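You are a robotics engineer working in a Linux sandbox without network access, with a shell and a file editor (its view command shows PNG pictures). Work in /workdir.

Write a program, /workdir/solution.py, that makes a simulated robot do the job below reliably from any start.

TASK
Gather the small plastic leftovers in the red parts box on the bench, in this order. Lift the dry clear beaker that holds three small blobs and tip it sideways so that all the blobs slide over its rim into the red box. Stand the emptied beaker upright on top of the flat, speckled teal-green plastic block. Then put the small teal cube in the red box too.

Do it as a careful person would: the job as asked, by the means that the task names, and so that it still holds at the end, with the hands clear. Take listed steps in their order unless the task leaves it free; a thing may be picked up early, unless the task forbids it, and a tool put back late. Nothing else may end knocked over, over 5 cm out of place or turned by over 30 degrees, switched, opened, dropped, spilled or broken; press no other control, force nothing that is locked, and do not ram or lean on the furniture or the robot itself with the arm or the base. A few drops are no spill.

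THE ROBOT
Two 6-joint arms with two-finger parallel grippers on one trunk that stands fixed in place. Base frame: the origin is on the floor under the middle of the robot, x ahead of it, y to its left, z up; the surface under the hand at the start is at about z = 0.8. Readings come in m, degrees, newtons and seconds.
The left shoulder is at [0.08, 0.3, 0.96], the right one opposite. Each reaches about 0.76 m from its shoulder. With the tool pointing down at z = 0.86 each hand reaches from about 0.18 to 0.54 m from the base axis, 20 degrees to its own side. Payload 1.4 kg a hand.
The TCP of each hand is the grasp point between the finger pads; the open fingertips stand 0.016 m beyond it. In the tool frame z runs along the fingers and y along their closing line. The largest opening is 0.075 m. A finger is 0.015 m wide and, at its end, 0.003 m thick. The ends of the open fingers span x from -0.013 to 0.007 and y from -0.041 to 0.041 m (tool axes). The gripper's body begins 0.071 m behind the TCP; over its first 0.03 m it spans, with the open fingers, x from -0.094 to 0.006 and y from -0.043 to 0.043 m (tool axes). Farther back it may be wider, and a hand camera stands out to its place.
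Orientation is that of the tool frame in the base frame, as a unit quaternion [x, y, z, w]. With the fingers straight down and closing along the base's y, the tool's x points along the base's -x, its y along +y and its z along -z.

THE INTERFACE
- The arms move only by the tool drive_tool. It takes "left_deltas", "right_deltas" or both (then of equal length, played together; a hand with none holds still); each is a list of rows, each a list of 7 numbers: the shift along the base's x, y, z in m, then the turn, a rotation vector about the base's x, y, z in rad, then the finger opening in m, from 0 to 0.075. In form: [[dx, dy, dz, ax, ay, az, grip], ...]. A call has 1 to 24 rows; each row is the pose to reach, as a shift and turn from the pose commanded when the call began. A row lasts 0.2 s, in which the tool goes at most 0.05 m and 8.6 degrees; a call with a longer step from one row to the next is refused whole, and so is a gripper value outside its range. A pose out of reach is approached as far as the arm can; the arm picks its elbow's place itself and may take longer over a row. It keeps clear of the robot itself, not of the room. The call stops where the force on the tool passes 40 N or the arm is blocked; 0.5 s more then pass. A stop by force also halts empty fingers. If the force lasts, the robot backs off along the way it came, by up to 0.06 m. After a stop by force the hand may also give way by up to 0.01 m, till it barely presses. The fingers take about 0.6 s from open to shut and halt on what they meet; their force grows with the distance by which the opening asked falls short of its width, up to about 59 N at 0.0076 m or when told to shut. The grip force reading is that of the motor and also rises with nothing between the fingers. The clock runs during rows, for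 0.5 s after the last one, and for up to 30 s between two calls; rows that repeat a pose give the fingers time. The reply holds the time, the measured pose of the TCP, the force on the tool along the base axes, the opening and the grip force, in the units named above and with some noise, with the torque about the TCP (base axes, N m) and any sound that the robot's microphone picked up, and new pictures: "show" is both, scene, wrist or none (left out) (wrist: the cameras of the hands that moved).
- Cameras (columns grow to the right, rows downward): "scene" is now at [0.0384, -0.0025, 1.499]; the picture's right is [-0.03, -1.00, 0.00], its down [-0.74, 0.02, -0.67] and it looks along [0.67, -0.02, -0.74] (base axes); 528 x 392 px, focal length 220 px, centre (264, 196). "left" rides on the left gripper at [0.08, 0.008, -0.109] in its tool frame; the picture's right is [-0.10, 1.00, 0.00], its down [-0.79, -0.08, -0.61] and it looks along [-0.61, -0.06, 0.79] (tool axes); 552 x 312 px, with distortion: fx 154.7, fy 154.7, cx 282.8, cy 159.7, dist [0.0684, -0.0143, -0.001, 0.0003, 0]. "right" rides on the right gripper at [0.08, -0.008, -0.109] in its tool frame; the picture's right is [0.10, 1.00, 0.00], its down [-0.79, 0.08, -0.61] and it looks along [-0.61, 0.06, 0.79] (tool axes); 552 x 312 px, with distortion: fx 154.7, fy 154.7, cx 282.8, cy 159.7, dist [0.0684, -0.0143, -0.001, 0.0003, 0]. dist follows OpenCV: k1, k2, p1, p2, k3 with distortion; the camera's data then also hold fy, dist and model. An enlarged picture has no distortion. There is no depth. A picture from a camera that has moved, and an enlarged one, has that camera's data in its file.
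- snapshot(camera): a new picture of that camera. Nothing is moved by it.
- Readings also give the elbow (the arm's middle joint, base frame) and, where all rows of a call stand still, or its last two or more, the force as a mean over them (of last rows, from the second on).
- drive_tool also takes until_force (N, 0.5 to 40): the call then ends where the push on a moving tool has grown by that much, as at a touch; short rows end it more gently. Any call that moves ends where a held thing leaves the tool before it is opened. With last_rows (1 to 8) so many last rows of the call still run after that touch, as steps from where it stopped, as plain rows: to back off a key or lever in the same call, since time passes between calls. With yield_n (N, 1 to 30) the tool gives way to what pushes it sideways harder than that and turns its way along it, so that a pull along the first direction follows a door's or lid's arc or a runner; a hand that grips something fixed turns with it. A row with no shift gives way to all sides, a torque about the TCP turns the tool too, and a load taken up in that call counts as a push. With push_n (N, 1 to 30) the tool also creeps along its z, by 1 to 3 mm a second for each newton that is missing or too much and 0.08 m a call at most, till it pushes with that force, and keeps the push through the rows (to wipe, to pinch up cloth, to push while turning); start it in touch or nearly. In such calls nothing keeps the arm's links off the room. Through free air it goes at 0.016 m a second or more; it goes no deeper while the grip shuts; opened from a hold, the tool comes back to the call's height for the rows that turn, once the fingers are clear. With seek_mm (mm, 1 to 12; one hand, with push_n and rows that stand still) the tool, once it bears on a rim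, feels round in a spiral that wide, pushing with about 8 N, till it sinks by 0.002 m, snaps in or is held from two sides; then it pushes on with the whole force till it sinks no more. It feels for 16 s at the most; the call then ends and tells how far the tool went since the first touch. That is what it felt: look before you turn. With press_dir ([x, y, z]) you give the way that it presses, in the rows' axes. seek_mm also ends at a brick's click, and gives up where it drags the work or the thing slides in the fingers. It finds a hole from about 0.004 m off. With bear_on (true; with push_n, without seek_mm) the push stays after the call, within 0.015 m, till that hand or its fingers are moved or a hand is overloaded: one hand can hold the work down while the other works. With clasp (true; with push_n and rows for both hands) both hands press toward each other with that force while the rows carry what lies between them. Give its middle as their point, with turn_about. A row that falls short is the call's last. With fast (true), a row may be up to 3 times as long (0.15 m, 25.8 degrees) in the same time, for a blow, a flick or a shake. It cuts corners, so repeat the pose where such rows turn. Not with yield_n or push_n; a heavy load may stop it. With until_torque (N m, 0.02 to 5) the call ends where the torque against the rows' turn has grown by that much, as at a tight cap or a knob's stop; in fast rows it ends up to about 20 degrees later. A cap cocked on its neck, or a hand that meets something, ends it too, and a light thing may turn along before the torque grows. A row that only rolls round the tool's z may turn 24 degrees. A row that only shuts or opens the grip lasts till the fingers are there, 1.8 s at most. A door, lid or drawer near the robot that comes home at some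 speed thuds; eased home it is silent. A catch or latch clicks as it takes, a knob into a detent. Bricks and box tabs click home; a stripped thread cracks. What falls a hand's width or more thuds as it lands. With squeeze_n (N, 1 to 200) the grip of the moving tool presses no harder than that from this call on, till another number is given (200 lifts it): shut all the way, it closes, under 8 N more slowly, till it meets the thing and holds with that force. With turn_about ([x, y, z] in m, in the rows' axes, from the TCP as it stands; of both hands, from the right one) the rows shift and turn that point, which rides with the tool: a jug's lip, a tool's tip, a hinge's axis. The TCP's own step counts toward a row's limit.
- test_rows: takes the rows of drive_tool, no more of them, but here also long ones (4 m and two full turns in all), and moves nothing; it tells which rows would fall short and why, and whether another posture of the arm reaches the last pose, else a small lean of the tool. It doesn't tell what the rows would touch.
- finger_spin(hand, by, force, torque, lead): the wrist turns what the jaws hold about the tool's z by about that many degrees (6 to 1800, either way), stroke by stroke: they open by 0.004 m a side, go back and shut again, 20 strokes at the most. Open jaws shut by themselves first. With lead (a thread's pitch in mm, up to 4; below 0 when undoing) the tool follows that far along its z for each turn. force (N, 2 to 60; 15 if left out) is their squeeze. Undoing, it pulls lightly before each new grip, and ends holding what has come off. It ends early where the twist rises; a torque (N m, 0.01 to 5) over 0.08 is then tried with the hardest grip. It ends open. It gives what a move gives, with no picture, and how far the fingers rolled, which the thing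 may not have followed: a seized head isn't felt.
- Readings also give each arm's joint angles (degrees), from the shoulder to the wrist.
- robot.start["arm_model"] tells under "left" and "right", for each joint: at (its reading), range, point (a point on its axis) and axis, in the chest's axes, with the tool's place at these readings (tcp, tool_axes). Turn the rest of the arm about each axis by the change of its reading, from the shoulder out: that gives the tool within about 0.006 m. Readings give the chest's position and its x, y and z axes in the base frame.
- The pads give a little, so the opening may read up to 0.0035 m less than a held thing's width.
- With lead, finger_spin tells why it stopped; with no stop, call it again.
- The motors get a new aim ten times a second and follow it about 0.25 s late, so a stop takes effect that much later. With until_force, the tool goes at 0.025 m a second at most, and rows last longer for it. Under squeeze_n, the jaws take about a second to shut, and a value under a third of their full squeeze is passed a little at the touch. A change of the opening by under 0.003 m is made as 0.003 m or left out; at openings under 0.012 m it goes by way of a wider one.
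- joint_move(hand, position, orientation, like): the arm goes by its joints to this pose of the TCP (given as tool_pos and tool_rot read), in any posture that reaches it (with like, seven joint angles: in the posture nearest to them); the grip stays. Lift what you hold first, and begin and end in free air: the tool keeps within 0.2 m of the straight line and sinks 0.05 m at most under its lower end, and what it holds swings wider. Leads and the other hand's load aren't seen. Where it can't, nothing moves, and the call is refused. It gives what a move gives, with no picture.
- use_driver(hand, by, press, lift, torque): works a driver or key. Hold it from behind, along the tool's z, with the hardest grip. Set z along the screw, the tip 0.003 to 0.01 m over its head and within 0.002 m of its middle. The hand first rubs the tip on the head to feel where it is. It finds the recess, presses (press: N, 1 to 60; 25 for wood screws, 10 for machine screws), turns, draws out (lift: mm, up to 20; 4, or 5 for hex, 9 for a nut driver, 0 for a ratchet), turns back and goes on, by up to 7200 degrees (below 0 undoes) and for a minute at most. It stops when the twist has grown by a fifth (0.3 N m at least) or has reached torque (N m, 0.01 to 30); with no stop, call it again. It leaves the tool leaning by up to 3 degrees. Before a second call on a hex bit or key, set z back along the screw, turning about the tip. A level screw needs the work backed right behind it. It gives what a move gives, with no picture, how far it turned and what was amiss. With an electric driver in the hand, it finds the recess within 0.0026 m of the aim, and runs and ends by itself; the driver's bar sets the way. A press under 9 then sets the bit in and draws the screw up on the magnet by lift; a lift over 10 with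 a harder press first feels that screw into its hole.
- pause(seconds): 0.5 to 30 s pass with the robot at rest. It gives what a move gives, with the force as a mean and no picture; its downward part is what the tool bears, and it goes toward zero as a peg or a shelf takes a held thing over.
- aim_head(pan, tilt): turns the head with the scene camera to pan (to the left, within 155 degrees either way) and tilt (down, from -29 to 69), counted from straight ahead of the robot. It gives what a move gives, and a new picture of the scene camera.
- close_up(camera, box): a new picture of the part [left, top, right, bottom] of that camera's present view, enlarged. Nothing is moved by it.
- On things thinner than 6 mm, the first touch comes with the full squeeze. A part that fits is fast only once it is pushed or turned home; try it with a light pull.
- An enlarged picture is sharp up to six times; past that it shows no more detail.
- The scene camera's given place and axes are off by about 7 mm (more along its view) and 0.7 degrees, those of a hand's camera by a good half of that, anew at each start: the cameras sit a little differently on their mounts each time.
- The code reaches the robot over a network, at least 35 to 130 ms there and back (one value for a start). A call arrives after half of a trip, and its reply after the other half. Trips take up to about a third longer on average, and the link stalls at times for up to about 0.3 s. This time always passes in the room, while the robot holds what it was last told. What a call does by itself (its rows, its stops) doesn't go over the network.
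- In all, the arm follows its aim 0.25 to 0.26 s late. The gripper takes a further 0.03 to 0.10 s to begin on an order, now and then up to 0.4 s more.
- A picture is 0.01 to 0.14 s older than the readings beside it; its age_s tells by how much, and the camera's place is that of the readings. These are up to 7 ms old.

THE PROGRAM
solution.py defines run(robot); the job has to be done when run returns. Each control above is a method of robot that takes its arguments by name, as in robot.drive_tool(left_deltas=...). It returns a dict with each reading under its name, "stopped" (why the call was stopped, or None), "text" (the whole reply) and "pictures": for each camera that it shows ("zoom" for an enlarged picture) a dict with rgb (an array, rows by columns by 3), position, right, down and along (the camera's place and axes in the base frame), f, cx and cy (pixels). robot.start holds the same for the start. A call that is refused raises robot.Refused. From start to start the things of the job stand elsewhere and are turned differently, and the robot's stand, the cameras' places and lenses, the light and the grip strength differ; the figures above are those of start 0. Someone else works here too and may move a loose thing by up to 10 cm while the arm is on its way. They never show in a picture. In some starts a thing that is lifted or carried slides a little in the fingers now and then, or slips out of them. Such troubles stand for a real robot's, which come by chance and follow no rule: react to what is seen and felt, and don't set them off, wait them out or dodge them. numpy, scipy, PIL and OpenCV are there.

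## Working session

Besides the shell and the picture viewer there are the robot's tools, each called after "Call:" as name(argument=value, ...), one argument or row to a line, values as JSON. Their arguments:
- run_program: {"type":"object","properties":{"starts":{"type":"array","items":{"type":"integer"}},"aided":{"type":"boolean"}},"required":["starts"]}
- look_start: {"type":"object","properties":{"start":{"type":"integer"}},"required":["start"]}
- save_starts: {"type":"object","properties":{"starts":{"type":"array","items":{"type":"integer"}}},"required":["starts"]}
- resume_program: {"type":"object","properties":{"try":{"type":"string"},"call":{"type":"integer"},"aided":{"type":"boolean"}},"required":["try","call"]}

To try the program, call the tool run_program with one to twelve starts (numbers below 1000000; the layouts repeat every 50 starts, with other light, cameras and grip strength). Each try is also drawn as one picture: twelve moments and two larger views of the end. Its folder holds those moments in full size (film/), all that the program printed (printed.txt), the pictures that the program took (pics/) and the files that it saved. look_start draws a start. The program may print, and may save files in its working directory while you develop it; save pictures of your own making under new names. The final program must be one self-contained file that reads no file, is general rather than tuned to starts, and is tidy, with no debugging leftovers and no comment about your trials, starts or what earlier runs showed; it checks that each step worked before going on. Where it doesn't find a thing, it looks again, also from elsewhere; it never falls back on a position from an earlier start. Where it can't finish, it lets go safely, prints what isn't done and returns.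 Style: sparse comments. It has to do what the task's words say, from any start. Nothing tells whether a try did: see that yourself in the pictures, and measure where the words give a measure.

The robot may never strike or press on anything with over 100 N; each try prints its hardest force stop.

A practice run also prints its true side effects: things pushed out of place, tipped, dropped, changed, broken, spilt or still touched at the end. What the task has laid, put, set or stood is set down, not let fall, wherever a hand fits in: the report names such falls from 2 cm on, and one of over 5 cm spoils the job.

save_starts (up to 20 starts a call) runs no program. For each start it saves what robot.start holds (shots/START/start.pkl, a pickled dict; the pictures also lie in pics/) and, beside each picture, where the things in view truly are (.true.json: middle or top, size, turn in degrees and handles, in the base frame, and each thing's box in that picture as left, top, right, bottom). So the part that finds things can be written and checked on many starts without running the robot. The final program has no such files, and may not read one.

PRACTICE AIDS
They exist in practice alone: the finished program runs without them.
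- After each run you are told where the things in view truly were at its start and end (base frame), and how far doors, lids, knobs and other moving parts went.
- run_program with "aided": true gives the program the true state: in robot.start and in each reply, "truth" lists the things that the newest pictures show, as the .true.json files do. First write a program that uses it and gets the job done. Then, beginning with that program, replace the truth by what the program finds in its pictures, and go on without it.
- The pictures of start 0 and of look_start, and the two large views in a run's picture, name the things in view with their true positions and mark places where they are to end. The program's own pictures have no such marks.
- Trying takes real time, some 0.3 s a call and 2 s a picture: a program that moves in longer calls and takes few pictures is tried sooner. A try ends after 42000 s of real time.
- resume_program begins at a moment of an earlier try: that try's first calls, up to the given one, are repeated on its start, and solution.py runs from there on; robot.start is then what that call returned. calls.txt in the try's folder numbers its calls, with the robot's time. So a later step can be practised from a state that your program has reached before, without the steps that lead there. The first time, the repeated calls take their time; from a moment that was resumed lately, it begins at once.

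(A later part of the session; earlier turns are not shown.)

```bash
cd /workdir && cat src/c_belief.py src/d_plan.py
```

```text
# ---------------------------------------------------------------- estimation

JOINT_SD = [0.7, 1.7, 1.7, 2.7, 1.7, 2.7]
MOUNT_SD = [0.35] * 3 + [0.003] * 3
LOCAL_SD = [0.3] * 3 + [0.002] * 3
FOUND_SD = [0.02, 0.02, 10.0]
PRIOR_SD = {"scene": [0.5] * 3 + [0.006] * 3, "blur": [0.4], **{name: FOUND_SD for name in THINGS},
            **{f"{hand} {part}": sd for hand in SIDE
               for part, sd in (("joints", JOINT_SD), ("mount", MOUNT_SD), ("local", LOCAL_SD))}}


class Belief:
    """Gaussian estimate of the things' poses and of how far the cameras and hands are from their readings.

    A hand's error is a set of joint offsets plus a local remainder that fades as the arm moves on.
    """

    def __init__(self):
        ends = np.cumsum([len(sd) for sd in PRIOR_SD.values()])
        self.index = {key: np.arange(end - len(sd), end) for (key, sd), end in zip(PRIOR_SD.items(), ends)}
        self.x = np.zeros(ends[-1])
        self.P = np.diag(np.concatenate(list(PRIOR_SD.values())) ** 2)
        self.posture = {}

    def __getitem__(self, key):
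        return self.x[self.index[key]]

    def fade(self, key, kept):
        i = self.index[key]
        self.x[i] *= kept
        self.P[i] *= kept
        self.P[:, i] *= kept
        self.P[i, i] += (1 - kept ** 2) * np.square(PRIOR_SD[key])

    def restart(self, key, value):
        self.fade(key, 0.0)
        self.x[self.index[key]] = value

    def loosen(self, name, sd):
        i = self.index[name]
        self.P[i, i] += np.square([sd, sd, 300 * sd])

    def true_pose(self, hand, p, R):
        local = self[hand + " local"]
        p, R = forward(hand, joints(hand, p, R) + self[hand + " joints"])
        return p + local[3:], turn(local[:3]) @ R

    def read_joints(self, hand, p, R):
        local = self[hand + " local"]
        return joints(hand, p - local[3:], turn(-local[:3]) @ R) - self[hand + " joints"]

    def aim(self, view):
        """Corrects the view's camera; returns the true pose of its hand."""
        position, axes = view.given
        if view.camera == "scene":
            view.position, view.axes = position + self["scene"][3:], turn(self["scene"][:3]) @ axes
            return None
        (p0, R0), mount = view.tool, self[view.camera + " mount"]
        p, R = self.true_pose(view.camera, p0, R0)
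        view.position, view.axes = p + R @ (R0.T @ (position - p0) + mount[3:]), R @ turn(mount[:3]) @ R0.T @ axes
        return p, R

    def pixels(self, view, marks):
        tool = self.aim(view)
        return np.concatenate([view.project(tool[0] + points @ tool[1].T if name == "fingers"
                                            else placed(points, self[name])) for name, points, *_ in marks])

    def jacobian(self, view, marks):
        camera = ["scene"] if view.camera == "scene" else [f"{view.camera} {k}" for k in ("joints", "mount", "local")]
        uv = self.pixels(view, marks)
        J = np.zeros(uv.shape + self.x.shape)
        for key in camera + [mark[0] for mark in marks if mark[0] in THINGS]:
            for i, sd in zip(self.index[key], PRIOR_SD[key]):
                self.x[i] += 1e-3 * sd
                J[..., i] = (self.pixels(view, marks) - uv) / (1e-3 * sd)
                self.x[i] -= 1e-3 * sd
        self.aim(view)
        return uv, J

    def marks(self, view, names):
        """For each thing in the picture: its name, points on its contours, their normals, and pixels per metre."""
        tool, marks = self.aim(view), []
        for name in names:
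            if name == "fingers":
                t = np.linspace(0.12, 0.92, 7)[:, None, None]
                points = (FINGER_EDGES[:, 0] * (1 - t) + FINGER_EDGES[:, 1] * t).reshape(-1, 3)
                tangents = np.tile(FINGER_EDGES[:, 1] - FINGER_EDGES[:, 0], (len(t), 1))
                points, tangents = np.r_[points, points * [1, -1, 1]], np.r_[tangents, tangents * [-1, 1, -1]]
                origin, R = tool
            else:
                origin, R = placed(np.zeros(3), self[name]), turn(self[name][2] * UP)
                if name == "beaker":
                    radial = heading(np.arange(25.0, 336.0, 7.5))
                    points, tangents = RIM_RADIUS * radial + RIM * UP, np.cross(UP, radial)
                    if view.position[2] - BENCH - RIM < 0.4 * length((view.position - origin)[:2]):
                        continue
                else:
                    points, tangents = view.outline(name, self[name])
            world = origin + points @ R.T
            shown = np.isfinite(view.at(view.grey, world)) & (view.depth(world) > 0.03) if len(world) else []
            if np.sum(shown) >= 4:
                marks.append((name, points[shown], view.normals(world[shown], tangents[shown] @ R.T),
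                              view.f / np.median(view.depth(world[shown]))))
        return marks

    def offsets(self, view, mark, reach):
        name, _, normals, scale = mark
        uv = self.pixels(view, [mark])
        if name == "beaker":
            return view.ridges(uv, normals, reach, 1.2 + 0.001 * scale)
        return view.edges(name, uv, normals, reach)

    def search(self, view, names):
        """Moves the estimate to the sample of its own spread that lays the silhouettes best on their colours."""
        marks = self.marks(view, [name for name in names if name in SHAPE])
        if not marks:
            return
        uv, J = self.jacobian(view, marks)
        L = np.linalg.cholesky(self.P)
        basis, size, ways = np.linalg.svd((J @ L).reshape(-1, len(L)), full_matrices=False)
        if size[0] < 2 * np.sqrt(len(uv)):
            return
        ends = np.cumsum([0] + [len(mark[1]) for mark in marks])
        rng, mean, spread = np.random.default_rng(0), np.zeros(6), 1.5 * np.eye(6)
        for blur in (4.0, 3.0, 2.0, 1.5):
            z = rng.multivariate_normal(mean, spread, 2000)
            moved = uv + (z @ (basis[:, :6] * size[:6]).T).reshape(len(z), -1, 2)
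            gain = -0.3 * (z ** 2).sum(1)
            for (name, _, normals, _), a, b in zip(marks, ends, ends[1:]):
                score = cv2.GaussianBlur(view.score[name], (0, 0), blur)
                inner, outer = [sample(score, moved[:, a:b] + k * blur * normals) for k in (-1.5, 1.5)]
                gain += np.nansum(inner - outer, 1)
            best = z[np.argsort(-gain)[:40]]
            mean, spread = best.mean(0), 1.5 * np.cov(best.T)
        self.x = self.x + L @ (mean @ ways[:6])

    def absorb(self, view, names):
        """Updates the estimate with the contours of these things in the view."""
        self.fade("blur", 0.0)
        if view.camera != "scene":
            q = joints(view.camera, *view.tool)
            self.fade(view.camera + " local", np.exp(-0.05 - length(q - self.posture.get(view.camera, q)) / 60))
            self.posture[view.camera] = q
        prior, prior_weight = self.x.copy(), np.linalg.inv(self.P)
        self.search(view, names)
        weight = prior_weight
        for reach in (10, 7, 5, 4, 3, 2, 2):
            marks = [mark for mark in self.marks(view, names) if mark[0] != "beaker" or reach <= 5]
            if not marks:
                continue
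            uv, J = self.jacobian(view, marks)
            J = np.einsum("pk,pkn->pn", np.concatenate([mark[2] for mark in marks]), J)
            blur = np.concatenate([np.full(len(mark[1]), mark[0] != "beaker") for mark in marks])
            J[:, self.index["blur"][0]] = blur
            offsets = [self.offsets(view, mark, reach) for mark in marks]
            sd = np.concatenate([np.full(len(o), np.hypot(0.3, 0.0003 * mark[3])) for o, mark in zip(offsets, marks)])
            share = np.concatenate([np.isfinite(o) / (1 + np.isfinite(o).sum() / 25) for o in offsets])
            miss, step = np.nan_to_num(np.concatenate(offsets)) - blur * self["blur"], np.zeros(len(prior))
            for tolerance in np.linspace(reach / 2, reach / 6, 4):
                w = share / sd ** 2 / (1 + ((miss - J @ step) / np.maximum(1.5 * sd, tolerance)) ** 2)
                weight = prior_weight + (J.T * w) @ J
                step = np.linalg.solve(weight, J.T @ (w * miss) - prior_weight @ (self.x - prior))
            self.x = self.x + step
        P = np.linalg.inv(weight)
        self.P = (P + P.T) / 2
        self.aim(view)

    def agreement(self, view, names):
        """For each thing in view: the share of its contour that is confirmed, and the share that shows bare bench."""
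        shares = {}
        for mark in self.marks(view, names):
            name, points, normals, scale = mark
            confirmed = np.abs(self.offsets(view, mark, 3)) < 1.0 + 0.0008 * scale
            inner = self.pixels(view, [mark]) - (2 + 0.002 * scale) * normals
            bare = sample(view.wood, inner) > 0.5 if name in SHAPE else np.zeros(1)
            shares[name] = confirmed.mean(), bare.mean(), len(points)
        return shares


# ---------------------------------------------------------------- planning

CELL = 0.0025
MAP = grid([0.5, 0.0, BENCH], 0.6, CELL)
LEVELS = (0.012, 0.025, 0.038, 0.06, 0.095, 0.12)
INNER = np.array([0.064, 0.089])
GRIP_AT = np.array([-0.002, 0.0, 0.066])
TIP_ANGLE = 120.0
CAMERA_AT, CAMERA_TILT = np.array([0.08, 0.0, -0.109]), 37.6
CUBE_AT, CUBE_OPENING, RELEASE_OPENING = 0.006, 0.055, 0.04


def gripper_spheres(opening):
    """Rows of x, y, z and radius in the tool frame that cover the fingers, the body and the camera."""
    spheres = [[0.088, 0, -0.118, 0.02], [0.055, 0, -0.138, 0.018], [0.02, 0, -0.148, 0.018],
               [-0.044, 0, -0.125, 0.038], [-0.044, 0, -0.166, 0.038]]
    for s in (-1, 1):
        spheres += [[x, s * 0.022, -0.088, 0.024] for x in (-0.016, -0.072)]
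        for z, flare, count in ((0.013, 0.001, 2), (0.0, 0.003, 2), (-0.015, 0.006, 3), (-0.032, 0.013, 3),
                                (-0.05, 0.021, 4), (-0.068, 0.034, 4)):
            spheres += [[x, s * (opening / 2 + flare), z, 0.003] for x in np.linspace(0.004, 0.95 * z - 0.024, count)]
    return np.array(spheres)


def beaker_spheres(pitch):
    ring = (RADIUS - 0.002) * heading(np.arange(0, 360, 30))
    points = np.concatenate([ring + z * UP for z in (0.003, 0.048, 0.092)])
    return np.c_[(points - GRIP_AT) @ tool_frame(0.0, pitch), np.full(len(points), 0.003)]


def footprint(pose, size, margin=0.0):
    return np.all(np.abs(unplaced(MAP, pose)[..., :2]) < np.asarray(size[:2]) / 2 + margin, -1)


class Room:
    """Distances to the bench and to a map of the heights that stand on it."""

    def __init__(self, heights):
        self.fields = [(top, CELL * cv2.distanceTransform((heights <= low + 1e-6).astype(np.uint8), cv2.DIST_L2, 5))
                       for low, top in zip((0.004,) + LEVELS, LEVELS) if heights.max() > low + 1e-6]

    def distance(self, points, bench=True):
        cell = np.clip(np.rint((points[..., :2] - MAP[0, 0, :2]) / CELL).astype(int), 0, len(MAP) - 1)
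        height = points[..., 2] - BENCH
        nearest = np.where(bench, height, 1.0)
        for top, field in self.fields:
            nearest = np.minimum(nearest, np.hypot(field[cell[..., 0], cell[..., 1]], np.maximum(height - top, 0)))
        return nearest

    def clearance(self, hand, p, R, spheres, bench=True):
        points = p[..., None, :] + spheres[:, :3] @ np.swapaxes(R, -1, -2)
        arm = np.array([[0, 1, 0], [0, 0.5, 0.5], [0.25, 0.75, 0], [0.5, 0.5, 0]]) @ links(hand, joints(hand, p, R))
        gaps = self.distance(points, bench | (spheres[:, 3] > 0.01)) - spheres[:, 3]
        return np.minimum(gaps.min(-1), self.distance(arm).min(-1) - 0.045)


def shortfall(value, least, good):
    """Cost of a margin: nothing above good, 4 at least, and prohibitive below it."""
    return 4 * (np.maximum(good - value, 0) / (good - least)) ** 2 + 1000 * (value < least)


def strain(belief, hand, p, R):
    q = belief.read_joints(hand, p, R)
    room = np.minimum(q - JOINT_LO, JOINT_HI - q)
    return (shortfall(room[..., :5].min(-1), 3, 12) + shortfall(room[..., 5], 1.5, 3)
            + shortfall(np.minimum(q[..., 2], joints(hand, p, R)[..., 2]), 30, 60))


def cheapest(cost, extra, count=400):
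    """Index and cost of the best candidate; extra prices only the most promising ones."""
    order = np.argsort(cost)[:count]
    total = cost[order] + extra(order)
    return order[total.argmin()], total.min()


def stand_off(p, yaw):
    return p - 0.062 * heading(yaw) + 0.028 * UP


def plan_grasp(belief, room, hand, pitch, foot, spout=None):
    """Cost and yaw of the hand that closes round a beaker at foot, or sets it down there."""
    yaw = azimuth(foot - shoulder(hand)) + np.arange(-80.0, 81.0, 4.0)
    p = foot + apply(turn(np.outer(yaw, UP)), GRIP_AT)
    path = np.stack([p, (p + stand_off(p, yaw)) / 2, stand_off(p, yaw), stand_off(p, yaw) + 0.06 * UP])
    R = np.broadcast_to(tool_frame(yaw, pitch), path.shape + (3,))
    cost = strain(belief, hand, path, R).max(0) + ((yaw - yaw.mean()) / 40) ** 2
    cost += shortfall(room.clearance(hand, path, R, gripper_spheres(OPEN)).min(0), 0.007, 0.025)
    if spout is not None:
        cost += shortfall(np.abs((spout - yaw) % 180 - 90), 22, 38)
    return cost.min(), yaw[cost.argmin()]


def tipped(lip, yaw, way, pitch, angle):
    """Tool pose that holds the beaker tipped by angle toward way (counted from the fingers' yaw) over the lip."""
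    beaker = turn(np.multiply.outer(yaw, UP)) @ turn(np.asarray(angle)[..., None] * heading(way + 90))
    return lip + apply(beaker, GRIP_AT - RADIUS * heading(way) - RIM * UP), beaker @ tool_frame(0.0, pitch)


def plan_pour(belief, room, hand, pitch, angle):
    """Cost, lip point, yaw and way of a pour that lands well inside the box and passes clear of the lower finger."""
    box = belief["box"]
    radial = azimuth(np.append(box[:2], 0) - shoulder(hand))
    ahead = np.arange(-10.0, 51.0, 10.0)
    x, y, z, yaw, way = combinations(np.linspace(-0.04, 0.04, 5), np.linspace(-0.06, 0.06, 7),
                                     np.arange(0.085, 0.16, 0.018), radial + np.arange(-90, 91, 10),
                                     np.r_[90 - ahead, ahead - 90])
    flight = 0.055 * heading(yaw + way - box[2])[:, :2]
    margin = (INNER - np.maximum(np.abs(np.c_[x, y]), np.abs(np.c_[x, y] + flight))).min(1)
    keep = margin > 0.012
    lip, yaw, way, z = placed(np.c_[x, y, z][keep], box), yaw[keep], way[keep], z[keep]
    cost = shortfall(margin[keep], 0.012, 0.045) + ((z - 0.085) / 0.04) ** 2 + 3 * ((np.abs(way) - 50) / 40) ** 2
    p, R = map(np.stack, zip(*[tipped(lip, yaw, way, pitch, a) for a in (75, 95, angle)]))
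    cost += strain(belief, hand, p, R).max(0)
    spheres = np.r_[gripper_spheres(OPEN), beaker_spheres(pitch)]
    i, cost = cheapest(cost, lambda i: shortfall(room.clearance(hand, p[:, i], R[:, i], spheres).min(0), 0.012, 0.028),
                       1500)
    return cost, lip[i], yaw[i], way[i]


def plan_look(belief, room, hand, target, yaw, pitch, distance, spheres):
    """A pose near this yaw and pitch whose camera sees the target from about that far, clear of the fingers."""
    dyaw, dpitch, far, below = combinations(np.arange(-60, 61, 15), np.arange(-24, 25, 8),
                                            distance * np.array([1.0, 1.15, 1.3, 1.5, 1.8]), [14, 22, 30])
    R = tool_frame(yaw + dyaw, pitch + dpitch)
    sight = tool_frame(yaw + dyaw, pitch + dpitch - CAMERA_TILT + below)[..., 2]
    p = target - far[:, None] * sight - R @ CAMERA_AT
    cost = (dyaw / 25) ** 2 + (dpitch / 12) ** 2 + 8 * (far / distance - 1) ** 2 + ((below - 24) / 10) ** 2
    lowest = (p[:, None] + spheres[:, :3] @ np.swapaxes(R, 1, 2))[..., 2].min(1) - BENCH
    cost += strain(belief, hand, p, R) + shortfall(lowest, 0.075, 0.125)
    i = np.argmin(cost + shortfall(room.clearance(hand, p, R, spheres), 0.025, 0.045))
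    return p[i], R[i]


def plan_pick(belief, room, hand):
    """Cost and pose of the hand that closes on two faces of the cube."""
    cube = belief["cube"]
    yaw, pitch = combinations(cube[2] + np.arange(0, 360, 90), np.arange(50, 101, 5))
    R = tool_frame(yaw, pitch)
    p = placed(0.0125 * UP, cube) - CUBE_AT * R[..., 2]
    p[:, 2] = np.maximum(p[:, 2], BENCH + 0.021)
    path, R = np.stack([p, p + 0.03 * UP, p + 0.07 * UP]), np.stack([R] * 3)
    spheres = gripper_spheres(CUBE_OPENING)
    clear = room.clearance(hand, path, R, spheres, bench=False).min(0)
    cost = strain(belief, hand, path, R).max(0) + shortfall(clear, 0.004, 0.02) + ((pitch - 75) / 25) ** 2
    cost += (belief.read_joints(hand, p, R[0])[:, 5] / 90) ** 2
    return cost.min(), p[cost.argmin()], R[0, cost.argmin()]


def plan_stow(belief, room, hand, cube):
    """Cost and pose of the hand that sets the cube (its corners in the tool frame) on a free part of the floor."""
    box = belief["box"]
    radial = azimuth(np.append(box[:2], 0) - shoulder(hand))
    x, y, lift, yaw, pitch = combinations(np.linspace(-0.045, 0.045, 10), np.linspace(-0.07, 0.07, 15), [0, 0.02],
                                          radial + np.arange(-75, 76, 15), np.arange(35, 91, 11))
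    R = tool_frame(yaw, pitch)
    corners = cube @ np.swapaxes(R, 1, 2)
    p = placed(np.c_[x, y, BOX_FLOOR + lift - corners[..., 2].min(1)], box) - corners.mean(1) * [1, 1, 0]
    beside = room.distance(placed(np.c_[x, y, BOX_FLOOR + lift + 0.008], box), bench=False) - 0.016
    cost = shortfall(beside, 0.002, 0.014) + 600 * lift + ((pitch - 75) / 40) ** 2
    path, R = np.stack([p, p + 0.035 * UP, p + 0.085 * UP]), np.stack([R] * 3)
    cost += strain(belief, hand, path, R).max(0)
    spheres = gripper_spheres(RELEASE_OPENING)
    i, cost = cheapest(cost, lambda i: shortfall(room.clearance(hand, path[:, i], R[:, i], spheres, bench=False).min(0),
                                                 0.003, 0.016), 3000)
    return cost, p[i], R[0, i]
```

```bash
cd /workdir && cat src/e_arm.py src/f_job.py
```

```text
# ---------------------------------------------------------------- motion

PARKED = np.array([-25.0, -10.0, 95.0, 65.0, 90.0, 0.0])
ROW_SHIFT, ROW_TURN, ROW_JOINTS = 0.04, 7.0, np.array([5.0, 4.0, 4.5, 7.0, 7.0, 7.0])


class Setback(Exception):
    """A step did not work out; the job goes on from a fresh survey."""


class Arm:
    """Moves one hand to true poses. Every move starts from the measured pose."""

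    def __init__(self, job, hand):
        self.job, self.belief, self.hand = job, job.belief, hand
        self.grip = OPEN

    def reading(self, key):
        return self.job.readings[f"{self.hand}_{key}"]

    def read_pose(self):
        return np.array(self.reading("tool_pos"), float), Rotation.from_quat(self.reading("tool_rot")).as_matrix()

    def posture(self):
        return joints(self.hand, *self.read_pose())

    def pose(self):
        return self.belief.true_pose(self.hand, *self.read_pose())

    def send(self, rows, **options):
        reply = self.job.robot.drive_tool(**{self.hand + "_deltas": rows}, **options)
        self.job.readings.update(reply)
        return reply["stopped"]

    def play(self, path, pace=1.0, rest=1, may_stop=False, **options):
        """Runs along a dense path of joint readings; tells whether it was stopped."""
        p, R = forward(self.hand, path)
        steps = np.max([length(np.diff(p, axis=0)) / ROW_SHIFT, length(turn_between(R[:-1], R[1:])) / ROW_TURN,
                        np.abs(np.diff(path, axis=0) / ROW_JOINTS).max(1)], 0)
        clock = np.r_[0, np.cumsum(steps + 1e-9)] / pace
        ticks = np.r_[np.linspace(0, clock[-1], int(np.ceil(clock[-1])) + 1), [clock[-1]] * rest]
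        p, R = forward(self.hand, np.stack([np.interp(ticks, clock, joint) for joint in path.T], 1))
        for first in range(0, len(p) - 1, 24):
            part = slice(first + 1, first + 25)
            rows = np.c_[p[part] - p[first], np.radians(turn_between(R[first], R[part]))]
            stopped = self.send([[*row, self.grip] for row in rows.tolist()], **options)
            if stopped:
                if may_stop:
                    return True
                raise Setback(f"the {self.hand} arm was stopped: {stopped}")
        return False

    def follow(self, p, R, **options):
        path = np.r_[[self.posture()], self.belief.read_joints(self.hand, p, R)]
        return self.play(np.clip(path, JOINT_LO + [0, 0, 6, 0, 0, 0], JOINT_HI), **options)

    def line(self, p, R=None, **options):
        p0, R0 = self.pose()
        t = np.linspace(0, 1, 41)[1:, None]
        return self.follow(p0 + t * (p - p0), turn(t * turn_between(R0, R0 if R is None else R)) @ R0, **options)

    def settle(self, p, R, tolerance=(0.002, 0.002, 0.002), tries=3):
        """Takes up what the soft joints lag; the tolerance is ahead, sideways and upward of the fingers."""
        side = R[:, 1] * [1, 1, 0] / length(R[:2, 1])
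        for _ in range(tries):
            now, turned = self.pose()
            miss = np.abs(np.stack([np.cross(side, UP), side, UP]) @ (p - now))
            if np.all(miss < tolerance) and length(turn_between(turned, R)) < 1.5:
                return
            self.line(p, R, pace=0.5, rest=2)

    def swing(self, goal, room, spheres, **options):
        """Goes to these joint readings, arching over what stands in the way."""
        t = np.linspace(0, 1, 61)[:, None]
        straight = self.posture() * (1 - t) + goal * t
        arch = np.minimum(1, 5 * np.minimum(t, 1 - t)) * [0, -1, 0, 1, 0, 0]
        paths = np.clip(straight + np.array([0, 4, 8, 14, 20, 28])[:, None, None] * arch, JOINT_LO, JOINT_HI)
        clear = room.clearance(self.hand, *self.belief.true_pose(self.hand, *forward(self.hand, paths)), spheres)
        needed = np.minimum(0.04, np.minimum(clear[0, 0] + 0.15 * t, clear[0, -1] + 0.15 * (1 - t)) - 0.004)[:, 0]
        self.play(paths[np.argmax(np.minimum(clear - needed, 0).min(1))], **options)

    def travel(self, p, R, room, spheres, **options):
        self.swing(self.belief.read_joints(self.hand, p, R), room, spheres, **options)

    def rise(self, height):
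        """Lifts the hand to this height, drawing it in where the reach asks for that."""
        p, R = self.pose()
        if p[2] < height:
            back = np.arange(0, 0.1, 0.01)
            goals = p + (height - p[2]) * UP - back[:, None] * heading(azimuth(p - shoulder(self.hand)))
            cost = strain(self.belief, self.hand, goals, np.broadcast_to(R, (len(back), 3, 3))) + 100 * back
            self.line(goals[cost.argmin()], pace=0.6)

    def set_grip(self, opening, **options):
        self.grip = opening
        self.send([[0.0] * 6 + [opening]] * 5, **options)
        return self.reading("finger_gap")


# ---------------------------------------------------------------- the job

BOX_MAP = grid(np.zeros(3), 0.1, CELL)
PITCHES = (20.0, 26.0, 32.0, 38.0, 46.0)


class Job:
    def __init__(self, robot):
        self.robot, self.readings = robot, dict(robot.start)
        self.belief = Belief()
        self.arms = {hand: Arm(self, hand) for hand in SIDE}
        self.gains = {camera: white_balance(picture) for camera, picture in robot.start["pictures"].items()}
        self.wide = {camera: self.as_view(picture, camera) for camera, picture in robot.start["pictures"].items()}
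        self.standing = []
        self.clutter = np.zeros(MAP.shape[:2])
        self.contents = np.full(BOX_MAP.shape[:2], 0.036)
        self.arm = self.held = self.pitch = None
        self.poured = self.stood = self.stowed = False

    # Looking

    def as_view(self, picture, camera):
        return View(picture, camera, self.arms[camera].read_pose() if camera in SIDE else None, self.gains[camera])

    def snapshot(self, camera):
        view = self.wide[camera] = self.as_view(self.robot.snapshot(camera=camera)["pictures"][camera], camera)
        self.belief.aim(view)
        return view

    def close_up(self, camera, uv, half_width):
        rows, columns = self.wide[camera].rgb.shape[:2]
        half = min(half_width, columns / 2) * np.array([1, rows / columns])
        uv = np.clip(uv, half, [columns, rows] - half)
        reply = self.robot.close_up(camera=camera, box=np.r_[uv - half, uv + half].tolist())
        view = self.as_view(reply["pictures"]["zoom"], camera)
        self.belief.aim(view)
        return view

    def scene_at(self, point, spread):
        wide = self.wide["scene"]
        self.belief.aim(wide)
        return self.close_up("scene", wide.project(point), max(44.0, spread * wide.f))

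    def overviews(self):
        """Views of the whole bench: the head as it stands, the head turned, and then each free hand."""
        middle = np.array([0.52, 0.0, BENCH + 0.03])
        yield self.scene_at(middle, 0.45)
        for pan, spread in ((0, 0.6), (20, 0.45), (-20, 0.45)):
            reply = self.robot.aim_head(pan=pan, tilt=55)
            self.wide["scene"] = self.as_view(reply["pictures"]["scene"], "scene")
            self.belief.fade("scene", 0.7)
            yield self.scene_at(middle + [0, pan / 150, 0], spread)
        for hand, arm in self.arms.items():
            if self.held is None or arm is not self.arm:
                spheres = gripper_spheres(OPEN)
                pose = plan_look(self.belief, self.room(), hand, middle, -35 * SIDE[hand], 75, 0.4, spheres)
                arm.travel(*pose, self.room(), spheres, rest=4)
                view = self.snapshot(hand)
                self.belief.absorb(view, self.standing)
                arm.swing(PARKED, self.room(), spheres)
                yield view

    def find(self, view, name):
        if name == "beaker":
            rims = [(strength + (blob_area(view, p - RIM * UP) > 15), p) for strength, p
                    in find_rims(view, [0.52, 0.0], 0.42, BENCH + RIM) if within_reach(p)]
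            strength, p = max(rims, key=lambda rim: rim[0], default=(0, None))
            return [p[0], p[1], 0.0] if strength > (0.12 if self.poured else 1.0) else None
        poses = [pose for _, pose in find_solids(view, name)]
        if name == "cube":
            poses = [pose for pose in poses if "box" in self.standing and not in_box(pose, self.belief["box"], 0.005)]
        return poses[0] if poses else None

    def survey(self):
        """Finds anew every thing that stands on the bench."""
        wanted = ["box", "block"]
        wanted += ["cube"] * (self.held != "cube" and not self.stowed)
        wanted += ["beaker"] * (self.held != "beaker" and not self.stood)
        self.standing = []
        for view in self.overviews():
            for name in wanted:
                pose = None if name in self.standing else self.find(view, name)
                if pose is not None:
                    self.belief.restart(name, pose)
                    self.standing.append(name)
            self.belief.absorb(view, self.standing)
            if view.camera == "scene":
                self.map_clutter(view)
            if len(self.standing) == len(wanted):
                break
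        else:
            raise Setback("cannot find the " + " and the ".join(n for n in wanted if n not in self.standing))
        self.contents[:] = 0.036
        view = self.scene_at(placed(0.03 * UP, self.belief["box"]), 0.2)
        self.belief.absorb(view, self.standing)
        self.map_contents(view)
        if "beaker" in wanted:
            view = self.scene_at(placed(0.05 * UP, self.belief["beaker"]), 0.0)
            self.belief.absorb(view, self.standing)
            self.belief.x[self.belief.index["beaker"][2]] = find_spout(view, self.belief["beaker"])

    def map_clutter(self, view):
        known = np.maximum(view.wood, np.maximum(view.score["box"], view.score["block"]))
        low, high = [view.at(known, MAP + z * UP) > 0.4 for z in (0.0, 0.025)]
        on_bench = np.maximum.accumulate(cv2.blur(low.astype(np.float32), (9, 9)) > 0.9, 0)
        other = cv2.morphologyEx((~low & ~high & on_bench).astype(np.uint8), cv2.MORPH_OPEN, np.ones((7, 7), np.uint8))
        back = max([self.belief[name][0] for name in self.standing], default=0.6) + 0.1
        self.clutter = cv2.dilate(other, np.ones((3, 3), np.uint8)) * np.where(MAP[..., 0] > back, 0.12, 0.036)

    def map_contents(self, view):
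        """Carves the space in the box down wherever the view shows red behind it."""
        r, g, b = cv2.split(view.chroma)
        red = ((r - g > 0.25) & (g - b < 0.075)).astype(np.float32)
        eye = unplaced(view.position, self.belief["box"])
        for z, height in ((0.03, 0.025), (0.018, 0.012), (0.008, 0.0)):
            points = BOX_MAP + z * UP
            at_lip = points + (eye - points) * (SIZE["box"][2] - z) / (eye[2] - z)
            free = np.all(np.abs(at_lip[..., :2]) < INNER + 0.006, -1)
            free &= view.at(red, placed(points, self.belief["box"])) > 0.5
            self.contents[free] = np.minimum(self.contents[free], height)

    def room(self, *without):
        heights = self.clutter.copy()
        for name in self.standing:
            if name == "beaker" and name not in without:
                heights[length(MAP - placed(np.zeros(3), self.belief[name])) < 0.039] = 0.095
            elif name not in without:
                heights[footprint(self.belief[name], SIZE[name])] = SIZE[name][2]
        if "box" in self.standing:
            inside = footprint(self.belief["box"], 2 * INNER + 0.006)
            cell = np.rint((unplaced(MAP[inside], self.belief["box"]) - BOX_MAP[0, 0]) / CELL).astype(int)
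            heights[inside] = cv2.medianBlur(self.contents.astype(np.float32), 3)[cell[:, 0], cell[:, 1]]
        if self.stood:
            heights[length(MAP - placed(np.zeros(3), self.belief["block"])) < 0.05] = 0.12
        return Room(heights)

    def look(self, target):
        """Refines the estimate with the working hand's camera and makes sure that nothing has been moved."""
        for name in self.standing:
            self.belief.loosen(name, 0.001 if name == target else 0.0003)
        view = self.snapshot(self.arm.hand)
        self.belief.absorb(view, self.standing + ["fingers"] * (self.arm.grip == OPEN))
        shares = self.belief.agreement(view, self.standing)
        for name, (_, bare, count) in shares.items():
            if bare > 0.2 and bare * count > 5:
                raise Setback(f"the {name} is not where it was")
        if target is not None and shares.get(target, [0])[0] < 0.35:
            raise Setback(f"the {target} does not show where it was")
        return view

    # Moving

    def load(self):
        """Spheres round the working hand and what it holds."""
        if self.held == "beaker":
            return np.r_[gripper_spheres(OPEN), beaker_spheres(self.pitch)]
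        if self.held == "cube":
            return np.r_[gripper_spheres(SIZE["cube"][0]), [[0, 0, CUBE_AT, 0.018]]]
        return gripper_spheres(self.arm.grip)

    def look_at(self, target, point, yaw, pitch, distance):
        room = self.room()
        pose = plan_look(self.belief, room, self.arm.hand, point, yaw, pitch, distance, self.load())
        self.arm.travel(*pose, room, self.load(), rest=4)
        return self.look(target)

    def take_bearings(self):
        """A first look from high up, which tells how far this hand is from its readings."""
        point = placed(0.03 * UP, self.belief["box"])
        point[:2] = (point[:2] + np.mean([self.belief[name][:2] for name in self.standing], 0)) / 2
        return self.look_at("box", point, azimuth(point - shoulder(self.arm.hand)), 72, 0.34)

    def stand_aside(self):
        for arm in self.arms.values():
            goal = PARKED.copy()
            if arm is self.arm and self.held == "beaker":
                goal[1:4] = [-20, 115, self.pitch - 5]
            if np.abs(arm.posture() - goal).max() > 8:
                arm.rise(BENCH + 0.17)
                arm.swing(goal, self.room(), self.load() if arm is self.arm else gripper_spheres(OPEN))

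    # The beaker

    def plan_beaker(self, hands):
        room, foot = self.room("beaker"), placed(np.zeros(3), self.belief["beaker"])
        top = placed(SIZE["block"][2] * UP, self.belief["block"])
        plans = []
        for hand in hands:
            for pitch in PITCHES:
                cost, yaw = plan_grasp(self.belief, room, hand, pitch, foot, self.belief["beaker"][2])
                cost = 2 * cost + plan_grasp(self.belief, room, hand, pitch, top)[0]
                if not self.poured:
                    cost += plan_pour(self.belief, room, hand, pitch, TIP_ANGLE)[0] if cost < 1000 else 1000
                plans.append((cost, hand, pitch, yaw))
        return min(plans)

    def take_beaker(self):
        self.arm = arm = self.arms[self.plan_beaker(SIDE)[1]]
        self.take_bearings()
        cost, _, self.pitch, yaw = self.plan_beaker([arm.hand])
        R = tool_frame(yaw, self.pitch)

        def goal():
            return placed(GRIP_AT, [*self.belief["beaker"][:2], yaw])

        self.look_at("beaker", placed(RIM * UP, self.belief["beaker"]), yaw, 58, 0.17)
        arm.travel(stand_off(goal(), yaw) + 0.04 * UP, R, self.room(), self.load())
        arm.line(stand_off(goal(), yaw), R, pace=0.5, rest=3)
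        arm.settle(stand_off(goal(), yaw), R, (0.004, 0.002, 0.004))
        view = self.look(None)
        self.close_up(arm.hand, view.project(goal() - 0.02 * UP), 100)
        halfway = (goal() + stand_off(goal(), yaw)) / 2 + 0.005 * (stand_off(goal(), yaw) - goal()) / 0.068
        arm.line(halfway, R, pace=0.3, rest=2)
        arm.settle(halfway, R, (0.004, 0.0008, 0.003))
        arm.line(goal(), R, pace=0.25, rest=2)
        arm.settle(goal(), R, (0.002, 0.001, 0.003))
        self.close_up(arm.hand, view.project(view.tool[0] - 0.015 * UP), 130)
        gap = arm.set_grip(0.0, squeeze_n=30)
        if not 0.06 < gap < 0.0735:
            arm.set_grip(OPEN)
            arm.line(stand_off(goal(), yaw), R, pace=0.4)
            raise Setback("the fingers missed the beaker")
        self.held = "beaker"
        self.standing.remove("beaker")
        arm.rise(BENCH + 0.17)
        self.close_up(arm.hand, view.project(view.tool[0] - 0.015 * UP), 130)

    def pour(self):
        arm = self.arm
        for height in (0.045, 0.0):
            room = self.room()
            _, lip, yaw, way = plan_pour(self.belief, room, arm.hand, self.pitch, TIP_ANGLE)
            arm.travel(*tipped(lip + 0.045 * UP, yaw, way, self.pitch, 55.0), room, self.load(), rest=3)
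            self.look("box")
            break
        angles = np.linspace(55.0, 92.0, 20)
        arm.follow(*tipped(lip + np.outer(np.interp(angles, [55, 88], [0.045, 0]), UP), yaw, way, self.pitch, angles),
                   pace=0.6)
        arm.settle(*tipped(lip, yaw, way, self.pitch, 92.0), (0.005, 0.005, 0.005))
        angles = np.linspace(93.0, TIP_ANGLE, 30)
        arm.follow(*tipped(lip, yaw, way, self.pitch, angles), pace=0.25, rest=5)
        self.close_up(arm.hand, np.array([282.0, 110.0]), 130)
        angles = np.linspace(TIP_ANGLE, 55.0, 30)[1:]
        arm.follow(*tipped(lip + np.outer(np.interp(angles, [55, 100], [0.045, 0]), UP), yaw, way, self.pitch, angles),
                   pace=0.8)
        self.poured = True

    def set_down(self, depth):
        """Lowers the hand until what it holds is borne, which shows as the hand staying behind its command."""
        arm = self.arm
        for step in (depth + 0.02, 0.012, 0.012):
            before = arm.pose()[0]
            stopped = arm.line(before - step * UP, pace=0.12, rest=2, until_force=25, may_stop=True)
            if stopped or step - (before - arm.pose()[0])[2] > 0.008:
                return
        raise Setback(f"the {self.held} did not come to rest")

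    def stand_beaker(self):
        arm = self.arm

        def top():
            return placed(SIZE["block"][2] * UP, self.belief["block"])

        _, yaw = plan_grasp(self.belief, self.room(), arm.hand, self.pitch, top())
        self.look_at("block", top(), yaw, 50, 0.22)
        _, yaw = plan_grasp(self.belief, self.room(), arm.hand, self.pitch, top())
        R, goal = tool_frame(yaw, self.pitch), top() + turn(yaw * UP) @ GRIP_AT
        arm.travel(goal + 0.07 * UP, R, self.room(), self.load())
        self.close_up(arm.hand, np.array([282.0, 110.0]), 130)
        arm.line(goal + 0.02 * UP, R, pace=0.4, rest=2)
        arm.settle(goal + 0.02 * UP, R, (0.003, 0.003, 0.008))
        self.set_down(arm.pose()[0][2] - goal[2])
        self.release(OPEN)
        self.stood = True
        p = arm.pose()[0]
        arm.line(p - 0.03 * heading(yaw) + 0.006 * UP, pace=0.2)
        arm.line(stand_off(p, yaw) - 0.015 * heading(yaw), pace=0.4)
        arm.rise(BENCH + 0.2)

    def release(self, opening):
        self.held = None
        self.arm.set_grip(opening)

    # The cube

    def take_cube(self):
        room = self.room("cube")
        upright = cuboid(*SIZE["cube"]) - 0.0125 * UP + CUBE_AT * UP
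        costs = {hand: plan_pick(self.belief, room, hand)[0] + plan_stow(self.belief, room, hand, upright)[0]
                 for hand in SIDE}
        self.arm = arm = self.arms[min(costs, key=costs.get)]
        if arm.grip != OPEN:
            arm.set_grip(OPEN)
        self.map_contents(self.take_bearings())
        _, p, R = plan_pick(self.belief, self.room("cube"), arm.hand)
        self.look_at("cube", p, azimuth(np.cross(R[:, 1], UP)), 75, 0.22)
        _, p, R = plan_pick(self.belief, self.room("cube"), arm.hand)
        offset = p - placed(np.zeros(3), self.belief["cube"])
        arm.grip = CUBE_OPENING
        arm.travel(p + 0.075 * UP, R, self.room(), self.load())
        arm.line(p + 0.04 * UP, R, pace=0.4, rest=3)
        self.look("cube")
        p = placed(np.zeros(3), self.belief["cube"]) + offset
        arm.settle(p + 0.035 * UP, R, (0.003, 0.003, 0.01))
        arm.line(p + 0.002 * UP, R, pace=0.2, rest=2)
        arm.settle(p, R, (0.003, 0.004, 0.0025))
        p, R = arm.pose()
        corners = (placed(SHAPE["cube"], self.belief["cube"]) - p) @ R
        self.cube = corners - [0, corners[:, 1].mean(), 0]
        if not 0.018 < arm.set_grip(0.0, squeeze_n=25) < 0.032:
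            arm.set_grip(CUBE_OPENING)
            raise Setback("the fingers missed the cube")
        self.held = "cube"
        self.standing.remove("cube")
        arm.rise(BENCH + 0.13)

    def stow_cube(self):
        arm = self.arm
        middle = placed(0.01 * UP, self.belief["box"])
        self.map_contents(self.look_at("box", middle, azimuth(middle - shoulder(arm.hand)), 84, 0.24))
        cost, p, R = plan_stow(self.belief, self.room(), arm.hand, self.cube)
        print("stow", cost, unplaced(p, self.belief["box"]), R[:, 2])
        arm.travel(p + 0.085 * UP, R, self.room(), self.load(), rest=3)
        before = placed(np.zeros(3), self.belief["box"])
        self.look("box")
        p = p + placed(np.zeros(3), self.belief["box"]) - before
        arm.line(p + 0.045 * UP, R, pace=0.4, rest=2)
        arm.settle(p + 0.045 * UP, R, (0.002, 0.002, 0.01))
        arm.line(p + 0.012 * UP, R, pace=0.25, rest=2)
        arm.settle(p + 0.012 * UP, R, (0.002, 0.002, 0.005))
        arm.line(p - 0.004 * UP, R, pace=0.15, rest=2)
        self.release(RELEASE_OPENING)
        arm.line(p + 0.085 * UP, R, pace=0.4, rest=2)
        self.snapshot(arm.hand)
        self.stowed = True

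    def work(self):
        for _ in range(6):
            try:
                self.stand_aside()
                self.survey()
                if not self.stood:
                    if self.held is None:
                        self.take_beaker()
                    if not self.poured:
                        self.pour()
                    self.stand_beaker()
                elif not self.stowed:
                    if self.held is None:
                        self.take_cube()
                    self.stow_cube()
                else:
                    return
            except Setback as setback:
                print(f"Setback: {setback}")


def run(robot):
    Job(robot).work()
```

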